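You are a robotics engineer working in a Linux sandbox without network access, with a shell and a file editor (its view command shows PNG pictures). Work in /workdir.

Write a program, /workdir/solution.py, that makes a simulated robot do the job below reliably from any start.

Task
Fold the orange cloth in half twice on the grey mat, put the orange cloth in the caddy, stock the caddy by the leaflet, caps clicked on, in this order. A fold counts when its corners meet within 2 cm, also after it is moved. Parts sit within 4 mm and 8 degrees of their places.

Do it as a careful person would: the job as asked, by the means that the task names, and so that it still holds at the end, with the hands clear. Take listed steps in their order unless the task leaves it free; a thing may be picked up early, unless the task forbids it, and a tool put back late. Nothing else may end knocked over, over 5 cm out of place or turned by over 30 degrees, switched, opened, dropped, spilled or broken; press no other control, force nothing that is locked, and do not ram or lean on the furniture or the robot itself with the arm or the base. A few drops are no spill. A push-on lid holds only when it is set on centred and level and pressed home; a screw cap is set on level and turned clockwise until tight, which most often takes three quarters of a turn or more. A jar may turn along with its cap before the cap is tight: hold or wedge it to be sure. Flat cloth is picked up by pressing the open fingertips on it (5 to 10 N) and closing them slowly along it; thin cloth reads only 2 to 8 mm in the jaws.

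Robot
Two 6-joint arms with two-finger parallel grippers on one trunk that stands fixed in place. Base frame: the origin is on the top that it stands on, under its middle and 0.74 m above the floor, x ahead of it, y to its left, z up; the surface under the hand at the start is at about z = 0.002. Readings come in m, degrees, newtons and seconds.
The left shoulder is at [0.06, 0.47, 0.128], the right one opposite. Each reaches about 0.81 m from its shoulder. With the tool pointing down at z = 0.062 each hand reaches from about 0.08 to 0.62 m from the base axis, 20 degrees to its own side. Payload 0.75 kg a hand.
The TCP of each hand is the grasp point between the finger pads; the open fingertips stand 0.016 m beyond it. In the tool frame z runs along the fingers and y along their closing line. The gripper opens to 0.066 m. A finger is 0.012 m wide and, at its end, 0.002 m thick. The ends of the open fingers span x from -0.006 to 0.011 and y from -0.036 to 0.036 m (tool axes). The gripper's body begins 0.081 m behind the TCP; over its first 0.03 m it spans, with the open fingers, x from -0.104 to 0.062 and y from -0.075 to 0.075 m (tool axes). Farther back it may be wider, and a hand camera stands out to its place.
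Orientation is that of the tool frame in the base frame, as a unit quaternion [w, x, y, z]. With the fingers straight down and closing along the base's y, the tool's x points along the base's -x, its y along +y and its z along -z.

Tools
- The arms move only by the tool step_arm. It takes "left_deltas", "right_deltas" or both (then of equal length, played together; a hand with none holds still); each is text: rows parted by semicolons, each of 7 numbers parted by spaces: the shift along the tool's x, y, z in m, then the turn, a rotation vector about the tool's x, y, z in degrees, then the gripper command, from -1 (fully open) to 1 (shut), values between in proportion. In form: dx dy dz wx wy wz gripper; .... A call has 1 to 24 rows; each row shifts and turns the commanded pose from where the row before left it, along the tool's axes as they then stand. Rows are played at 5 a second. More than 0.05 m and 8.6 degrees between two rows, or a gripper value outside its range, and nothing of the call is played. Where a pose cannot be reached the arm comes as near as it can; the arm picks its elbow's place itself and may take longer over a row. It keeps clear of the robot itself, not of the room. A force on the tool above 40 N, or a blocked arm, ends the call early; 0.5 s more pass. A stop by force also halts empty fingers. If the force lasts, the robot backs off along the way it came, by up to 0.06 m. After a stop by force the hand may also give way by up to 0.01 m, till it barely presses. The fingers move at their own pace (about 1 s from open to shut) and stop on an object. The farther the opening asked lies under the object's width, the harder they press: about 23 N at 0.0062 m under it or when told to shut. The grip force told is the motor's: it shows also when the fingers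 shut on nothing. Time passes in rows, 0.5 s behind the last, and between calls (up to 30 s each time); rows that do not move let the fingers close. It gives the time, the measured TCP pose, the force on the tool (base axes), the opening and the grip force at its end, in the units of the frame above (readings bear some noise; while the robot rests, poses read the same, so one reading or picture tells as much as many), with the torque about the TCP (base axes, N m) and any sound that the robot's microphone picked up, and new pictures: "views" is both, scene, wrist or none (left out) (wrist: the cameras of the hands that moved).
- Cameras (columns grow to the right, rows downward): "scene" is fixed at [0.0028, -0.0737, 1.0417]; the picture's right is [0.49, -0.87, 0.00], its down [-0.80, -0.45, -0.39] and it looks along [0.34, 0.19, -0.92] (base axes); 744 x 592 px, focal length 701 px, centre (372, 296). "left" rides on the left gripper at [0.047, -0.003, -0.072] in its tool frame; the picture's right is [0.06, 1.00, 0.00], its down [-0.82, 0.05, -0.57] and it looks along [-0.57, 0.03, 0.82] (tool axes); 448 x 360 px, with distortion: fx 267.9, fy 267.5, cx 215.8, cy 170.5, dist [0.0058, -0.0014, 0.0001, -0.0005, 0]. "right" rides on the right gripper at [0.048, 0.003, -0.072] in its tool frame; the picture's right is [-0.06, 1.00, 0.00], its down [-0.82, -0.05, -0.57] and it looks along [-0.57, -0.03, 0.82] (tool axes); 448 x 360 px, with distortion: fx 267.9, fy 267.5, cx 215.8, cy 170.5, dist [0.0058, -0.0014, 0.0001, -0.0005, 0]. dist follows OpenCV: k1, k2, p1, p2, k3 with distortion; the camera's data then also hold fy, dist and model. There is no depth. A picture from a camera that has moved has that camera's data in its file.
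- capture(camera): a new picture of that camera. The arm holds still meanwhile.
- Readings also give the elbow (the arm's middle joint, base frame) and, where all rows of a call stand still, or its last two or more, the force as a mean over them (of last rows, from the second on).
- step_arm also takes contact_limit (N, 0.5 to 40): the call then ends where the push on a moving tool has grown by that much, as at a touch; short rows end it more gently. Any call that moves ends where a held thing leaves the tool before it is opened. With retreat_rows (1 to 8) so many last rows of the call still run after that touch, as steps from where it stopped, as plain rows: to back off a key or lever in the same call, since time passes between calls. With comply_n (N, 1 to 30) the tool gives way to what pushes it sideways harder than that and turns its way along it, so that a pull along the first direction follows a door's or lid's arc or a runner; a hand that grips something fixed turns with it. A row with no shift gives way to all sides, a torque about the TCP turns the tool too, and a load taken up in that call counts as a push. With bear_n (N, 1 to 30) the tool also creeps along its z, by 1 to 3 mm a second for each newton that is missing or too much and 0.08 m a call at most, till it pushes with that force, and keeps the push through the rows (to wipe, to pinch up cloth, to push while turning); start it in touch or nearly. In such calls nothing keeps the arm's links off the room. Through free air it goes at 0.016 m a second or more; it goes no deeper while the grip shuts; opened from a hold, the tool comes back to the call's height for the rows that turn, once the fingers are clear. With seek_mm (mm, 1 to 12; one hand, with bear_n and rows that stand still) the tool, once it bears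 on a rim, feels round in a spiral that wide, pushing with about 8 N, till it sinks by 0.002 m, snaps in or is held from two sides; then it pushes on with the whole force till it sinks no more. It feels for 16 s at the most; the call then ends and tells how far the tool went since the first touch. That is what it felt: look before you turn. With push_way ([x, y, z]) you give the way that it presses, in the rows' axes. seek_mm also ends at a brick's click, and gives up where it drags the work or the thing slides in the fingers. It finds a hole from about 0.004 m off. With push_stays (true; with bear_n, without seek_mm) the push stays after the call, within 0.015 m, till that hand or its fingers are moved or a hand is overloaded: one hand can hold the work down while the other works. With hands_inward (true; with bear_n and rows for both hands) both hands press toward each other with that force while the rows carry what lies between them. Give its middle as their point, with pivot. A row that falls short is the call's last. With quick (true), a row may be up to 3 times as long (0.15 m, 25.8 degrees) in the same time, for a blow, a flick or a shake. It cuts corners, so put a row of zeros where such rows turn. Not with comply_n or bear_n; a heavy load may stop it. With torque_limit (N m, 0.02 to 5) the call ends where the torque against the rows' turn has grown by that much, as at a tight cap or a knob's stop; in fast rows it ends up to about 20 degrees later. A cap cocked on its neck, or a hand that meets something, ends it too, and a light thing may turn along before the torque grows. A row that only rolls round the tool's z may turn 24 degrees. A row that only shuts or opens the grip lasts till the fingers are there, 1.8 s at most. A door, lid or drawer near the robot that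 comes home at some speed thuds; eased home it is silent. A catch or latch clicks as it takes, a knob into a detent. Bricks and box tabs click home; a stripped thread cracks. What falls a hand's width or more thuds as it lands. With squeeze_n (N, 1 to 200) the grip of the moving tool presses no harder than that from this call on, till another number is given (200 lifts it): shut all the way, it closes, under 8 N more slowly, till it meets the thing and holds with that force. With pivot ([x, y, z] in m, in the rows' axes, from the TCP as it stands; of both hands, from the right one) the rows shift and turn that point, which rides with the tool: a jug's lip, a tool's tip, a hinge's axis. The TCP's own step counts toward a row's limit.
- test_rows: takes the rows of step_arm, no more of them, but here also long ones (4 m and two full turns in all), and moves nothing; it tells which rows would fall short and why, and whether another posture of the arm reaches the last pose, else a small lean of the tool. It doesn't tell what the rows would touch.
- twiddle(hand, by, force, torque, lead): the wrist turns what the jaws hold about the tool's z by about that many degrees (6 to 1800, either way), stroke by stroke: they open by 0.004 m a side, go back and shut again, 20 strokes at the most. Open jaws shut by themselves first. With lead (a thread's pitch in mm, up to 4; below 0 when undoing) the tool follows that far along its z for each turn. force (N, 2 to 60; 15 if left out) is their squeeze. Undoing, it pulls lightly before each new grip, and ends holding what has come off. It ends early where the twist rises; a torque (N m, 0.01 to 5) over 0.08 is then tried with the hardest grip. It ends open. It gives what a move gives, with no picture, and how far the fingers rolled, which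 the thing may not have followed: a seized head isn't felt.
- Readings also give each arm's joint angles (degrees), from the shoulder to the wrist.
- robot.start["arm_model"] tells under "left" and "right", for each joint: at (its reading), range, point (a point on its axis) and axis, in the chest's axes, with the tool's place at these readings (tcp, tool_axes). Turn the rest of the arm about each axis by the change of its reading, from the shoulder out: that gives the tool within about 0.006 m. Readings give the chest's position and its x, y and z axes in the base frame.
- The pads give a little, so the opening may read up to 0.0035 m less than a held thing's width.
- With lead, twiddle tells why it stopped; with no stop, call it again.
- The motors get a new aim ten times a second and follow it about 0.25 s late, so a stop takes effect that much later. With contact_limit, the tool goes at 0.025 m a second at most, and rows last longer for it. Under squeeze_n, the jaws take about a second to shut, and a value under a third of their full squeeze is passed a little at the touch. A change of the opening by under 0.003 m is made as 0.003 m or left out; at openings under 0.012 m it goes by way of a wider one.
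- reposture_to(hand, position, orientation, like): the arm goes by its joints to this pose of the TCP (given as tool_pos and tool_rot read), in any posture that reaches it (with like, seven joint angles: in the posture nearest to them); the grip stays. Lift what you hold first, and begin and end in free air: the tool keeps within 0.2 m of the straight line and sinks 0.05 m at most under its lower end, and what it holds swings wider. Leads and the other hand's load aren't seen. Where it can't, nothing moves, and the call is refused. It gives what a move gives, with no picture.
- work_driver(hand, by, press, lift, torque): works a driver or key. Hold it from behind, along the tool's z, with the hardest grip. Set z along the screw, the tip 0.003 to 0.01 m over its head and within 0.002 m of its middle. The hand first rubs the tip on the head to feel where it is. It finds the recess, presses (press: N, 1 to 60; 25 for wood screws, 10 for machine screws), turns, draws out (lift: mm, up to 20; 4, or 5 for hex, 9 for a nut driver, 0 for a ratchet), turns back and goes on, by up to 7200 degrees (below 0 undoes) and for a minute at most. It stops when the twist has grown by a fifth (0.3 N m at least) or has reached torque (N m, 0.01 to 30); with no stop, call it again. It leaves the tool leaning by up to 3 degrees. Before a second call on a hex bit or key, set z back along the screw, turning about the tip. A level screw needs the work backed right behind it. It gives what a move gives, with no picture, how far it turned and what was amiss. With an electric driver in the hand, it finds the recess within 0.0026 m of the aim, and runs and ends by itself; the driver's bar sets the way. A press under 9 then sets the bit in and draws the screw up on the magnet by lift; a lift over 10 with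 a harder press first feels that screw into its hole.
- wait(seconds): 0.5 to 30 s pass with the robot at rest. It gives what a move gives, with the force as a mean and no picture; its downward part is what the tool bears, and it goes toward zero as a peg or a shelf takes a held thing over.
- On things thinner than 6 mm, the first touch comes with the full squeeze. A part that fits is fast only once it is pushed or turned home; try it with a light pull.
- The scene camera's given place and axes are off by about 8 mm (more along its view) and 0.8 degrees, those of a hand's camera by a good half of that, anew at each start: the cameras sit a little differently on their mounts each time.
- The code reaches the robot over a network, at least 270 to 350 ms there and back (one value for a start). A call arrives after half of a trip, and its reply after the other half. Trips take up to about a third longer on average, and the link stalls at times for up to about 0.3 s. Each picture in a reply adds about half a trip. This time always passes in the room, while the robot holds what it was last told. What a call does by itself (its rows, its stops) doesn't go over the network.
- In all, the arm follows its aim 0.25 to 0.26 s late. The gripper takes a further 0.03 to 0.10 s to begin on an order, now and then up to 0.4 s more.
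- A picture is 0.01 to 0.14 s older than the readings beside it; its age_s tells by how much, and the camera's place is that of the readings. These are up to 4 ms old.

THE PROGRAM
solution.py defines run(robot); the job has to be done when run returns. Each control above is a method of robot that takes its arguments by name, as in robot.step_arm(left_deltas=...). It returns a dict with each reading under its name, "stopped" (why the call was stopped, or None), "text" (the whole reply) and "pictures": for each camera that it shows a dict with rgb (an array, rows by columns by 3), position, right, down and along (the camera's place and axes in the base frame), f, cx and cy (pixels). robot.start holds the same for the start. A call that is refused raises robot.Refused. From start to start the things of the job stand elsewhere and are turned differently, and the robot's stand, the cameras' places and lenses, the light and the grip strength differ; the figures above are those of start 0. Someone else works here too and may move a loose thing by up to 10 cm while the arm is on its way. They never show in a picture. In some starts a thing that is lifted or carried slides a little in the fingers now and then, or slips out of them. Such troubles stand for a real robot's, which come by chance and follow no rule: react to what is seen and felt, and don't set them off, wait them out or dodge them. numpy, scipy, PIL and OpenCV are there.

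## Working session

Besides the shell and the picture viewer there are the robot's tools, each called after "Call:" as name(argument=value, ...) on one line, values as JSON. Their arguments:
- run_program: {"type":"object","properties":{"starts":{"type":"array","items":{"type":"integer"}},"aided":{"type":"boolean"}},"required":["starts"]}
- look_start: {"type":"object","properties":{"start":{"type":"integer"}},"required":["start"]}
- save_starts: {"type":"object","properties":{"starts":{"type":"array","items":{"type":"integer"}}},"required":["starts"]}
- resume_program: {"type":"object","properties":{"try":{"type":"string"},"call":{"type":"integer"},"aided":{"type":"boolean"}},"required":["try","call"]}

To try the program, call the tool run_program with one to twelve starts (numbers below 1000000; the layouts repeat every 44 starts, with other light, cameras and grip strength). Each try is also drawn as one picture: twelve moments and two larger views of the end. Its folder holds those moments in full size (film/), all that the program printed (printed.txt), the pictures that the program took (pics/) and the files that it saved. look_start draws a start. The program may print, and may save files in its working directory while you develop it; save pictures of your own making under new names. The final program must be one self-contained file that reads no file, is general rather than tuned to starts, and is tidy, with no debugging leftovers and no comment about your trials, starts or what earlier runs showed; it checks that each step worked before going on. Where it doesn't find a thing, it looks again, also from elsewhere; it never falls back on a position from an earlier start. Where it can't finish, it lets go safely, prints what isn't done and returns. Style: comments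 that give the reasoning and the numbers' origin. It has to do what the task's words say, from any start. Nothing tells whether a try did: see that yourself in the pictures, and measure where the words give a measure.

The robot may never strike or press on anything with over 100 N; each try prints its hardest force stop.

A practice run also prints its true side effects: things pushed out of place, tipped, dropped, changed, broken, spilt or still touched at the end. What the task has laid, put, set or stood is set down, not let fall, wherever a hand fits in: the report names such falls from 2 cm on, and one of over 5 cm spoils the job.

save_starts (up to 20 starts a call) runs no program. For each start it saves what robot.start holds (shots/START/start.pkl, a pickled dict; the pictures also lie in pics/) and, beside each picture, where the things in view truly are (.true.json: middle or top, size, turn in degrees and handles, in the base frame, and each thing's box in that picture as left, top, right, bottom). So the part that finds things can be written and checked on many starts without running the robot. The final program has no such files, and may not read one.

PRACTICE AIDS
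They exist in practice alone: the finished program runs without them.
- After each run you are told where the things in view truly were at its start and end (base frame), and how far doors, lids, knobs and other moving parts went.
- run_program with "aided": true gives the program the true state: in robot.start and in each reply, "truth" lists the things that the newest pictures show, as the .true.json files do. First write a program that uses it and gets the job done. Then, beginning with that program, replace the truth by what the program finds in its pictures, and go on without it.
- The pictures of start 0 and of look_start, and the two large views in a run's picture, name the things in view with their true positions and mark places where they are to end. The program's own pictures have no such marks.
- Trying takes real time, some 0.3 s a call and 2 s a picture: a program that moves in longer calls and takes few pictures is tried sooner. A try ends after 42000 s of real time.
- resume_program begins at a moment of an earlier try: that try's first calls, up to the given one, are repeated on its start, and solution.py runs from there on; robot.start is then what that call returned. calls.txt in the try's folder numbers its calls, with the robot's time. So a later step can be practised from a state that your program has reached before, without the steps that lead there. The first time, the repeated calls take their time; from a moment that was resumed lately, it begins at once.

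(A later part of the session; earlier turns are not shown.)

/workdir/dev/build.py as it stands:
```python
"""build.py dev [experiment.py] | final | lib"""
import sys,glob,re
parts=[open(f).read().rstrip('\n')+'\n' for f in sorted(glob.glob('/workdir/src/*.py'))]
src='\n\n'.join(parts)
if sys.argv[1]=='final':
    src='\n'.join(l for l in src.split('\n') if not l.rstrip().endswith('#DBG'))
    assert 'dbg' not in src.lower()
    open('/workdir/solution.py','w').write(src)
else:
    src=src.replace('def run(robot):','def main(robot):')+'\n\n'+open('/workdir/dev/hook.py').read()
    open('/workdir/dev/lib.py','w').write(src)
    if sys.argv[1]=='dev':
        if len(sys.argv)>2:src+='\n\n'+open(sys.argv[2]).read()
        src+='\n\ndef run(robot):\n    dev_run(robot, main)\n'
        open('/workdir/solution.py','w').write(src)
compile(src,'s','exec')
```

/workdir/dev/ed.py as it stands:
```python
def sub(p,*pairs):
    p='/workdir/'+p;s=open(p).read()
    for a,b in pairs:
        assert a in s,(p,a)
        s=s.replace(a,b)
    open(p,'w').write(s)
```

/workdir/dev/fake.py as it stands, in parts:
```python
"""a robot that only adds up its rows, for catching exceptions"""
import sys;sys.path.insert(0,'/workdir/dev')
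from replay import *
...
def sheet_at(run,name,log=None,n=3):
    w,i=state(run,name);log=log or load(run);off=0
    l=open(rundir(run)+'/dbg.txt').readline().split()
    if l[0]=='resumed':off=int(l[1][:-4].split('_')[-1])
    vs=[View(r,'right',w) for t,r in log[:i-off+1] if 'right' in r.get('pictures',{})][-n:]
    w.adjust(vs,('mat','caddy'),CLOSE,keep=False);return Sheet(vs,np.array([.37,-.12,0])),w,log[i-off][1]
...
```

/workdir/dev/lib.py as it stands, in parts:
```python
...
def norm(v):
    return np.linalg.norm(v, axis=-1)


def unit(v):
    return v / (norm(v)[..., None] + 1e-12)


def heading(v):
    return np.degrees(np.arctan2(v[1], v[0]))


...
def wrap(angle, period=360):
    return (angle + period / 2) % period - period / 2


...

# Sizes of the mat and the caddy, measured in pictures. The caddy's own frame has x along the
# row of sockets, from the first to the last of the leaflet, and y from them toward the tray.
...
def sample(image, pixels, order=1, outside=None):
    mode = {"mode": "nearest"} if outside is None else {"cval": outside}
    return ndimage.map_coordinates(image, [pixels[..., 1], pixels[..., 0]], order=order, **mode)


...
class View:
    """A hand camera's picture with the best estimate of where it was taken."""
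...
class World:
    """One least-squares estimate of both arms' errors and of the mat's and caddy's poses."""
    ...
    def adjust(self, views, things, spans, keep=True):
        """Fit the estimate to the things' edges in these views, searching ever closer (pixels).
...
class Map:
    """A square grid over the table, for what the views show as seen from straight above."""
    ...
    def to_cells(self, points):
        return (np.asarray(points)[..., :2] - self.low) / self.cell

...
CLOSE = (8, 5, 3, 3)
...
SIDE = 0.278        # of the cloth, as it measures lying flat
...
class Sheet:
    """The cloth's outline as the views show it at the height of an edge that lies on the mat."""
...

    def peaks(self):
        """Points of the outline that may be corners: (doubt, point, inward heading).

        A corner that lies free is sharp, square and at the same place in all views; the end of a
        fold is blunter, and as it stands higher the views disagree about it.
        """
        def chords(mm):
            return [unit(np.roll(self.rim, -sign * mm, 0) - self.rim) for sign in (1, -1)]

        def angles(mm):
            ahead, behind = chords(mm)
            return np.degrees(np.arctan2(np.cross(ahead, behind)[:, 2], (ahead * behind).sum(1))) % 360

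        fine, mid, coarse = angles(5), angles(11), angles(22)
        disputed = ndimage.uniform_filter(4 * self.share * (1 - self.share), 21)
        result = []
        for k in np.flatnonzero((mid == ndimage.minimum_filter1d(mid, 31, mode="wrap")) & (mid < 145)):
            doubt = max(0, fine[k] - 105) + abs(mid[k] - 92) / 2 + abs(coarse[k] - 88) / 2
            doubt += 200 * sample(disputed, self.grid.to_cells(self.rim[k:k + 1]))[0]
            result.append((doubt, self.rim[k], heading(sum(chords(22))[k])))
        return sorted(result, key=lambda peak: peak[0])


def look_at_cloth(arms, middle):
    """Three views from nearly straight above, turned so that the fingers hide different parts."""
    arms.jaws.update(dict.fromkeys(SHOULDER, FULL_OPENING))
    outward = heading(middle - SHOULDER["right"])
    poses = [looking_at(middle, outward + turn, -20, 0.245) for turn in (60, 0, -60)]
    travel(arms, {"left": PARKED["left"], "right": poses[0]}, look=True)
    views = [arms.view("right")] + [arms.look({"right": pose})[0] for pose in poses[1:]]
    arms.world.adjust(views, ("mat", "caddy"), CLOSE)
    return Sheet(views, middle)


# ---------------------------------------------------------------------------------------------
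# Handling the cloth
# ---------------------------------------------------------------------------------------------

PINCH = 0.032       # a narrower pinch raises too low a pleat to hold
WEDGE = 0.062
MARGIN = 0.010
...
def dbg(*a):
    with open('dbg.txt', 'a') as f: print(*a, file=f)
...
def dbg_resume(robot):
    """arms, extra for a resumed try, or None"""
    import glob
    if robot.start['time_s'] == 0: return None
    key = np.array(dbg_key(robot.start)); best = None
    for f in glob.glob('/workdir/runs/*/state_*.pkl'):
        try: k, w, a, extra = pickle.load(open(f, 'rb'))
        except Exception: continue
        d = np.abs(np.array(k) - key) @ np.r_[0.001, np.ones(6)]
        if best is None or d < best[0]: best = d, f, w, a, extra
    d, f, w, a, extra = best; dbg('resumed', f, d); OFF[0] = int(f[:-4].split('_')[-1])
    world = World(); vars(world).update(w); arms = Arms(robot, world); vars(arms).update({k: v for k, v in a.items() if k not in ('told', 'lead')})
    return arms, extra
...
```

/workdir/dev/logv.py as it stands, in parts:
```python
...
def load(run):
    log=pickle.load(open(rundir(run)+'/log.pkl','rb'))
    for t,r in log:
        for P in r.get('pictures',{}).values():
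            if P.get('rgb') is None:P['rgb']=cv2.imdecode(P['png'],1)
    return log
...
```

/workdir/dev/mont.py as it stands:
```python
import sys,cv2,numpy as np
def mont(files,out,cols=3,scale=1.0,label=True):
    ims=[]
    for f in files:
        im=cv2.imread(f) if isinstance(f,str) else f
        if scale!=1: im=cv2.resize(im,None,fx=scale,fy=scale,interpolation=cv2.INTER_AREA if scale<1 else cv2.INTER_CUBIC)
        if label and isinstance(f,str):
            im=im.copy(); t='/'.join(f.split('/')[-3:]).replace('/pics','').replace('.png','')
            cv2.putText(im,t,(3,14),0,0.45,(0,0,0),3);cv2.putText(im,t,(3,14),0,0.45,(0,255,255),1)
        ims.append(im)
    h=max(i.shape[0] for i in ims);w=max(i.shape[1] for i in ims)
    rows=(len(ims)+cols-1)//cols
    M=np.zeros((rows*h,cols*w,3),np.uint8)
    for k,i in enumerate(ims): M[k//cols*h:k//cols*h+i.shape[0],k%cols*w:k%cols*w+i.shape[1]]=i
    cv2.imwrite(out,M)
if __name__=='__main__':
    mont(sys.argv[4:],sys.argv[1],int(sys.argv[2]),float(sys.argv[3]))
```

```bash
cd /workdir; cat > dev/c2.py <<'E'
"""collect sheets of runs into a cache: rim, share, truth"""
import sys,re,ast;sys.path.insert(0,'/workdir/dev')
from fake import *
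import lib
lib.dbg=lambda *a:None
out=[]
for pat in sys.argv[2:]:
  for d in sorted(glob.glob('/workdir/runs/'+pat)):
    run=d.split('/')[-1];log=load(run);c=None;off=0
    for l in open(d+'/dbg.txt'):
        if l.startswith('resumed'):off=int(l.split()[1][:-4].split('_')[-1])
        if l.startswith('cloth [['):c=np.array(ast.literal_eval(l[6:l.index(']]')+2]))/1e3
        m=re.match(r'saved (\w+) (\d+)',l)
        if m and m[1] in('heap','laid','tug','fwd','strip','packet','sheet') and c is not None:
            k,wd,a,e=pickle.load(open(f'{d}/state_{m[1]}_{m[2]}.pkl','rb'));w=World();vars(w).update(wd);i=int(m[2])-off
            vs=[View(r,'right',w) for t,r in log[:i+1] if 'right' in r.get('pictures',{})][-3:]
            w.adjust(vs,('mat','caddy'),CLOSE,keep=False);sh=Sheet(vs,np.array([.37,-.12,0]))
            sh.views=None;g=sh.grid;v=dict(vars(sh));v['grid']=vars(g);v['share']=v['share'].astype(np.float16)
            out.append((run,m[1],int(m[2]),v,c))
pickle.dump(out,open('/workdir/dev/'+sys.argv[1],'wb'));print(len(out))
E
python dev/build.py lib; time python dev/c2.py sheets19.pkl '019_start*'; grep -l "^saved heap" runs/01[3-8]*/dbg.txt | tr '\n' ' '
```

```text
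36
real	0m21.556s
user	0m21.078s
sys	0m0.544s
```

```bash
cd /workdir; python - <<'E'
import sys;sys.path.insert(0,'dev')
from ed import sub
s=open('src/f_sheet.py').read()
a=s.index('    def peaks(self):');b=s.index('def look_at_cloth')
s=s[:a]+'''    def peaks(self):
        """Points of the outline that may be corners: (doubt, index in the outline, inward heading).

        A corner that lies free is sharp, square and at the same place in all views; the end of a
        fold is blunter, and as it stands higher the views disagree about it.
        """
        def chords(mm):
            return [unit(np.roll(self.rim, -sign * mm, 0) - self.rim) for sign in (1, -1)]

        def angles(mm):
            ahead, behind = chords(mm)
            return np.degrees(np.arctan2(np.cross(ahead, behind)[:, 2], (ahead * behind).sum(1))) % 360

        fine, mid, coarse = angles(5), angles(11), angles(22)
        disputed = ndimage.uniform_filter(4 * self.share * (1 - self.share), 21)
        result = []
        for k in np.flatnonzero((mid == ndimage.minimum_filter1d(mid, 31, mode="wrap")) & (mid < 145)):
            doubt = max(0, fine[k] - 105) + abs(mid[k] - 92) / 2 + abs(coarse[k] - 88) / 2
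            doubt += 200 * sample(disputed, self.grid.to_cells(self.rim[k:k + 1]))[0]
            result.append((doubt, k, heading(sum(chords(22))[k])))
        return sorted(result)

    def hems(self):
        """Pairs of peaks that may be the ends of one hem, as (doubt, [(corner, along the hem, across it)] * 2).

        Between neighbouring corners the outline is no longer than the hem and winds little; on
        its way to the opposite corner it has to get round a third one.
        """
        ways = np.roll(self.rim, -8, 0) - np.roll(self.rim, 8, 0)
        ways = np.degrees(np.arctan2(ways[:, 1], ways[:, 0]))
        winding = np.abs(wrap(np.roll(ways, -1) - ways))
        result = []
        for (doubt, i, inward), (other_doubt, j, other_inward) in itertools.permutations(self.peaks()[:8], 2):
            between_them = np.arange(i, i + (j - i) % len(self.rim)) % len(self.rim)
            chord = self.rim[j] - self.rim[i]
            if 0.1 < norm(chord) < SIDE + 0.012 and len(between_them) < 0.55 * len(self.rim):
                ends = (self.rim[i], inward - 45, inward + 45), (self.rim[j], other_inward + 45, other_inward - 45)
                askew = abs(wrap(ends[0][1] - heading(chord))) + abs(wrap(ends[1][1] - heading(-chord)))
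                doubts = (doubt, other_doubt, askew / 6, winding[between_them[18:-18]].sum() / 5,
                          max(0, len(between_them) - 1000 * SIDE) / 2, 300 * max(0, 0.18 - norm(chord)))
                dbg_hem(ends, doubts)  #DBG
                result.append((sum(doubts), ends))
        return sorted(result, key=lambda hem: hem[0])


'''+s[b:]
open('src/f_sheet.py','w').write(s)
open('dev/hook.py','a').write('''HEMS=[]
def dbg_hem(e,d):HEMS.append((e,d))
''')
E
cat > dev/c3.py <<'E'
import sys;sys.path.insert(0,'/workdir/dev')
from lib import *
import lib
def sheets(*fs):
    for f in fs:
        for run,tag,i,v,c in pickle.load(open('/workdir/dev/'+f,'rb')):
            sh=Sheet.__new__(Sheet);vars(sh).update(v);g=Map.__new__(Map);vars(g).update(v['grid']);sh.grid=g;sh.share=sh.share.astype(float);yield run,tag,i,sh,c
def name(p,c):
    d=norm(c[:,:2]-p[:2]);k=d.argmin();return str(k) if d[k]<.012 else '%d~'%k if d[k]<.03 else 'x'
if __name__=='__main__':
  for run,tag,i,sh,c in sheets(*sys.argv[1:]):
    if tag in('heap','laid') and sh.area<.9:
        print(run[:3]+run[9:],tag[0],'%.2f'%sh.area,' '.join('%s-%s:%d'%(name(e[0][0],c),name(e[1][0],c),d) for d,e in sh.hems()[:4]))
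E
python dev/build.py lib; python dev/c3.py sheets19.pkl
```

```text
0190 h 0.43 3-0:134 2-3:161 0-2:173 x-3:207
0191 h 0.37 2-3:159 2-x:183 3-0:199 x-2:228
0192 h 0.29 x-2:181 0-2:198 2-3:200 0-x:223
0192 l 0.40 1-2:218 1-2~:256 0~-1:288 2~-0~:305
0192 l 0.79 x-0~:146 0~-3:158 2~-x:177 3-2~:193
0193 h 0.39 2-3:185 3-0:201 0-2:217 0~-2:223
0194 h 0.42 3-0:137 2-3:171 3-0~:194 0-2:222
0194 l 0.40 3-0:138 x-3:195 3-0~:225 2-3:230
0194 l 0.71 2-x:105 3~-2:142 x-0:147 0-3~:178
0194 l 0.70 2-x:114 3~-2:114 0-3~:152 x-0:158
0194 l 0.80 2~-3:129 3-0~:190 1-2~:191 3-0~:210
0194 l 0.59 x-1:180 3-x:188 2~-3:206 3~-x:213
0195 h 0.37 3-0:157 3-0~:216 2-3:231 2-x:247
0196 h 0.30 0-2:191 2-3:201 3-0:218 1~-2:225
0196 l 0.44 0~-1:176 1-2~:178 0~-1:269 2~-0~:273
0196 l 0.43 0~-1:180 1-2~:214 2~-0~:284 0~-1:302
0196 l 0.42 0~-1:171 1-2~:203
0196 l 0.41 1~-2~:179 x-x:187 x-1~:215 x-2~:245
0196 l 0.41 1~-2~:164 x-1~:221 1~-2~:278 2~-x:290
0197 h 0.35 3-0:184 0-x:211 1~-x:225 x-0:249
0197 l 0.66 0-1:178 3-0:203 3~-0:219 0-1~:226
```

```bash
cd /workdir; cat > dev/mv.py <<'E'
"""when did things move (aided runs)"""
import sys,glob,pickle,numpy as np
for pat in sys.argv[1:]:
  for d in sorted(glob.glob('/workdir/runs/'+pat)):
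    log=pickle.load(open(d+'/log.pkl','rb'));last={};out=[]
    for i,(tag,r) in enumerate(log):
        for t in r.get('truth',[]):
            n=t['name'];c=np.array(t.get('centre',t.get('top')))
            if 'cloth' in n or n=='caddy':continue
            if n in last:
                j,c0,tg,tm=last[n];dd=np.linalg.norm((c-c0)[:2])
                held=any(k in tag+tg and k.split()[-1] in n and k.split()[0] in n for k in('bottle','blue cap','blower','tube','black cap','pot','lid'))
                if dd>.004 and (not held or (c[2]==c0[2] and c0[2]<.06 and tg!=tag)):out.append('%s %dmm %d-%d t%d-%d(%s..%s)'%(n.split()[-1],dd*1e3,j,i,tm,r['time_s'],tg,tag))
            last[n]=i,c,tag,r.get('time_s',0)
    if out:print(d.split('/')[-1],'; '.join(out))
E
python dev/mv.py '025*' '024*' '019*' '023*'
```

```text
025_start0 plug 47mm 3-22 t6-79(..); plug 47mm 22-23 t79-82(..); plug 47mm 23-23 t82-82(..); plug 47mm 23-133 t82-316(..pot); plug 47mm 171-171 t380-380(lid..lid)Traceback (most recent call last):
  File "/workdir/dev/mv.py", line 13, in <module>
    if dd>.004 and (not held or (c[2]==c0[2] and c0[2]<.06 and tg!=tag)):out.append('%s %dmm %d-%d t%d-%d(%s..%s)'%(n.split()[-1],dd*1e3,j,i,tm,r['time_s'],tg,tag))
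                                                                                                                                                ~^^^^^^^^^^
KeyError: 'time_s'
```

```bash
cd /workdir; sed -i "s/if 'cloth' in n or n=='caddy'/if 'cloth' in n or n=='caddy' or 'plug' in n/; s/tm,r\['time_s'\],tg/tm,r.get('time_s',0),tg/" dev/mv.py; python dev/mv.py '025*' '024*' '019*' '023*'
```

```text
025_start6 tube 4mm 122-123 t296-298(black cap..black cap)
019_start2 caddy 11mm 76-77 t247-248(laid..laid)
019_start4 leaflet 14mm 64-65 t196-197(laid..laid); leaflet 13mm 65-66 t197-199(laid..laid); leaflet 53mm 66-67 t199-204(laid..laid); leaflet 7mm 107-108 t314-316(laid..laid); leaflet 20mm 108-109 t316-322(laid..laid); leaflet 37mm 126-135 t375-406(laid..laid)
019_start5 caddy 7mm 46-47 t144-146(heap..heap)
023_start2 tube 5mm 113-114 t272-274(black cap..black cap); tube 5mm 115-116 t275-276(black cap..black cap); bottle 6mm 129-130 t304-306(pot..pot); blower 5mm 129-130 t304-306(pot..pot); tube 5mm 129-130 t304-306(pot..pot); cap 6mm 129-130 t304-306(pot..pot); cap 5mm 129-130 t304-306(pot..pot)
023_start5 bottle 5mm 112-113 t301-304(blue cap..blue cap)
023_start6 bottle 14mm 105-106 t274-275(tube..tube); blower 14mm 105-106 t274-275(tube..tube); cap 14mm 105-106 t274-275(tube..tube); caddy 12mm 105-106 t274-275(tube..tube); bottle 5mm 106-107 t275-278(tube..tube); blower 6mm 106-107 t275-278(tube..tube); cap 5mm 106-107 t275-278(tube..tube); caddy 6mm 106-107 t275-278(tube..tube)
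023_start7 bottle 10mm 94-95 t236-237(tube..tube); blower 9mm 94-95 t236-237(tube..tube); cap 10mm 94-95 t236-237(tube..tube); caddy 8mm 94-95 t236-237(tube..tube)
023_start8 bottle 5mm 69-70 t198-200(blue cap..blue cap); bottle 5mm 80-81 t217-219(blue cap..blue cap)
023_start9 caddy 4mm 43-44 t132-134(bottle..bottle); bottle 22mm 63-64 t168-171(blue cap..blue cap); bottle 22mm 64-65 t171-172(blue cap..blue cap); bottle 6mm 65-66 t172-173(blue cap..blue cap); bottle 7mm 66-67 t173-175(blue cap..blue cap); bottle 36mm 69-70 t178-181(blue cap..blue cap); bottle 131mm 70-71 t181-184(blue cap..blue cap); bottle 179mm 71-72 t184-187(blue cap..blue cap); bottle 52mm 72-73 t187-190(blue cap..blue cap); bottle 132mm 73-74 t190-193(blue cap..blue cap); bottle 106mm 74-75 t193-196(blue cap..blue cap); bottle 133mm 75-76 t196-198(blue cap..blue cap); bottle 202mm 76-77 t198-206(blue cap..blue cap); bottle 11mm 77-78 t206-208(blue cap..blue cap); bottle 145mm 78-79 t208-212(blue cap..blue cap); bottle 226mm 79-80 t212-217(blue cap..blue cap); bottle 128mm 80-81 t217-220(blue cap..blue cap); bottle 59mm 81-82 t220-224(blue cap..blue cap); bottle 62mm 82-83 t224-228(blue cap..blue cap); bottle 171mm 83-84 t228-231(blue cap..blue cap); bottle 96mm 84-85 t231-233(blue cap..blue cap); bottle 35mm 85-86 t233-239(blue cap..blue cap); bottle 5mm 86-87 t239-241(blue cap..blue cap); bottle 129mm 87-88 t241-244(blue cap..blue cap); bottle 181mm 88-89 t244-247(blue cap..blue cap); bottle 50mm 89-90 t247-250(blue cap..blue cap); bottle 131mm 90-91 t250-253(blue cap..blue cap); bottle 103mm 91-92 t253-256(blue cap..blue cap); bottle 130mm 92-93 t256-258(blue cap..blue cap); bottle 199mm 93-94 t258-266(blue cap..blue cap); bottle 12mm 94-95 t266-268(blue cap..blue cap); bottle 142mm 95-96 t268-272(blue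 cap..blue cap); bottle 229mm 96-97 t272-277(blue cap..blue cap); bottle 124mm 97-98 t277-280(blue cap..blue cap); bottle 63mm 98-99 t280-284(blue cap..blue cap); bottle 63mm 99-100 t284-288(blue cap..blue cap); bottle 167mm 100-101 t288-291(blue cap..blue cap); bottle 95mm 101-102 t291-293(blue cap..blue cap)
```

```bash
cd /workdir; g(){ grep -h "^ *\($2\) " runs/$1/dbg.txt | sed 's/  */ /g; s/e \[[^]]*\]//' | cut -c1-110; }; g 019_start4 '6[3-7]'; grep -h "^plan" runs/019_start4/dbg.txt | sed -n 3,4p | cut -c1-420; grep -h "^mat" runs/019_start4/dbg.txt | cut -c1-50; g 019_start5 '4[67]';  grep -h "^plan" runs/019_start5/dbg.txt | sed -n 1,2p | cut -c1-420;grep -h "^mat\|^caddy \[" runs/019_start5/dbg.txt | cut -c1-60; python dev/logv.py 019_start4 63-66 4 0.5 left >/dev/null
```

```text
 63 194 l n1 [0.4922 0.0099 0.0323]  F [-6.4, -10.3, 0.9] op 0.0024 21.5 
 63 194 r n1 [ 0.4967 -0.2332 0.0312]  F [-4.9, 14.1, -1.4] op 0.002 18.8 
 64 196 l n6 [0.5044 0.0126 0.0154]  F [-7.0, -13.7, 1.3] op 0.0027 21.1 
 64 196 r n6 [ 0.51 -0.2313 0.0148]  F [-6.2, 15.8, 0.4] op 0.002 19.1 
 65 198 l n2 [0.5583 0.0778 0.0103]  F [2.2, -2.2, 6.9] op 0.0343 0.0 
 65 198 r n2 [ 0.5357 -0.2978 0.0124]  F [-4.9, -1.2, 0.1] op 0.0343 0.1 
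 66 200 l n5 [0.5547 0.082 0.047 ]  F [1.7, -1.1, -5.4] op 0.0343 0.1 
 66 200 r n5 [ 0.5329 -0.2981 0.0597]  F [0.9, 0.2, -3.5] op 0.0343 0.1 
 67 204 l n20 [0.3029 0.3646 0.257 ]  F [4.1, -2.5, 1.2] op 0.066 0.0 
 67 204 r n20 [ 0.4054 -0.1808 0.23 ]  F [-4.8, -4.7, -3.0] op 0.066 0.1 
plan [{'l': [457, -40, -90, 40, 0], 'r': [348, -212, 41, 0, 0]}]
plan [{'l': [457, -40, -90, 45, 30], 'r': [348, -212, 41, 0, 0]}, {'l': [224, 19, -50, 20, 0], 'r': [224, -239, 90, 0, 0]}, {'l': [289, 19, -50, 15, 0], 'r': [289, -239, 90, 0, 0]}, {'l': [500, 19, -50, 25, 0], 'r': [500, -239, 90, 0, 0]}, {'l': [512, 19, -50, 25, 0], 'r': [512, -239, 90, 0, 0]}]
mat [ 0.3877 -0.1427 -0.    ] 90.4083696188071 {'n
 46 144 l n5 [ 0.4996 -0.0153 0.016 ]  F [-5.7, -5.7, 1.1] op 0.002 30.8 
 46 144 r n5 [ 0.5016 -0.2643 0.016 ]  F [-4.2, 10.1, 1.2] op 0.0017 30.4 
 47 146 l n2 [0.5316 0.0191 0.0127]  F [-4.8, 2.5, 3.3] op 0.0336 0.1 
 47 146 r n2 [ 0.5165 -0.3065 0.0124]  F [-2.3, 0.3, 0.6] op 0.0339 0.0 
plan [{'l': [422, -67, -86, 30, 0], 'r': [327, -238, 40, 0, 0]}]
plan [{'l': [422, -67, -86, 45, 30], 'r': [327, -238, 40, 0, 0]}, {'l': [213, -11, -58, 25, 15], 'r': [213, -269, 90, 0, 0]}, {'l': [278, -11, -58, 20, 0], 'r': [278, -269, 90, 0, 0]}, {'l': [489, -11, -58, 30, 0], 'r': [489, -269, 90, 0, 0]}, {'l': [501, -11, -58, 30, 0], 'r': [501, -269, 90, 0, 0]}]
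mat [ 0.3771 -0.2004 -0.    ] 89.43558139148628 {'name': 'gr
caddy [0.4198 0.1464 0.0014] -90.42510607762108 {'name': 'teTraceback (most recent call last):
  File "/workdir/dev/logv.py", line 25, in <module>
    mont(ims,'/workdir/dev/v/a.png',int(a[3]),float(a[4]));print(len(ims))
    ~~~~^^^^^^^^^^^^^^^^^^^^^^^^^^^^^^^^^^^^^^^^^^^^^^^^^^
  File "/workdir/dev/mont.py", line 11, in mont
    h=max(i.shape[0] for i in ims);w=max(i.shape[1] for i in ims)
ValueError: max() iterable argument is empty
```

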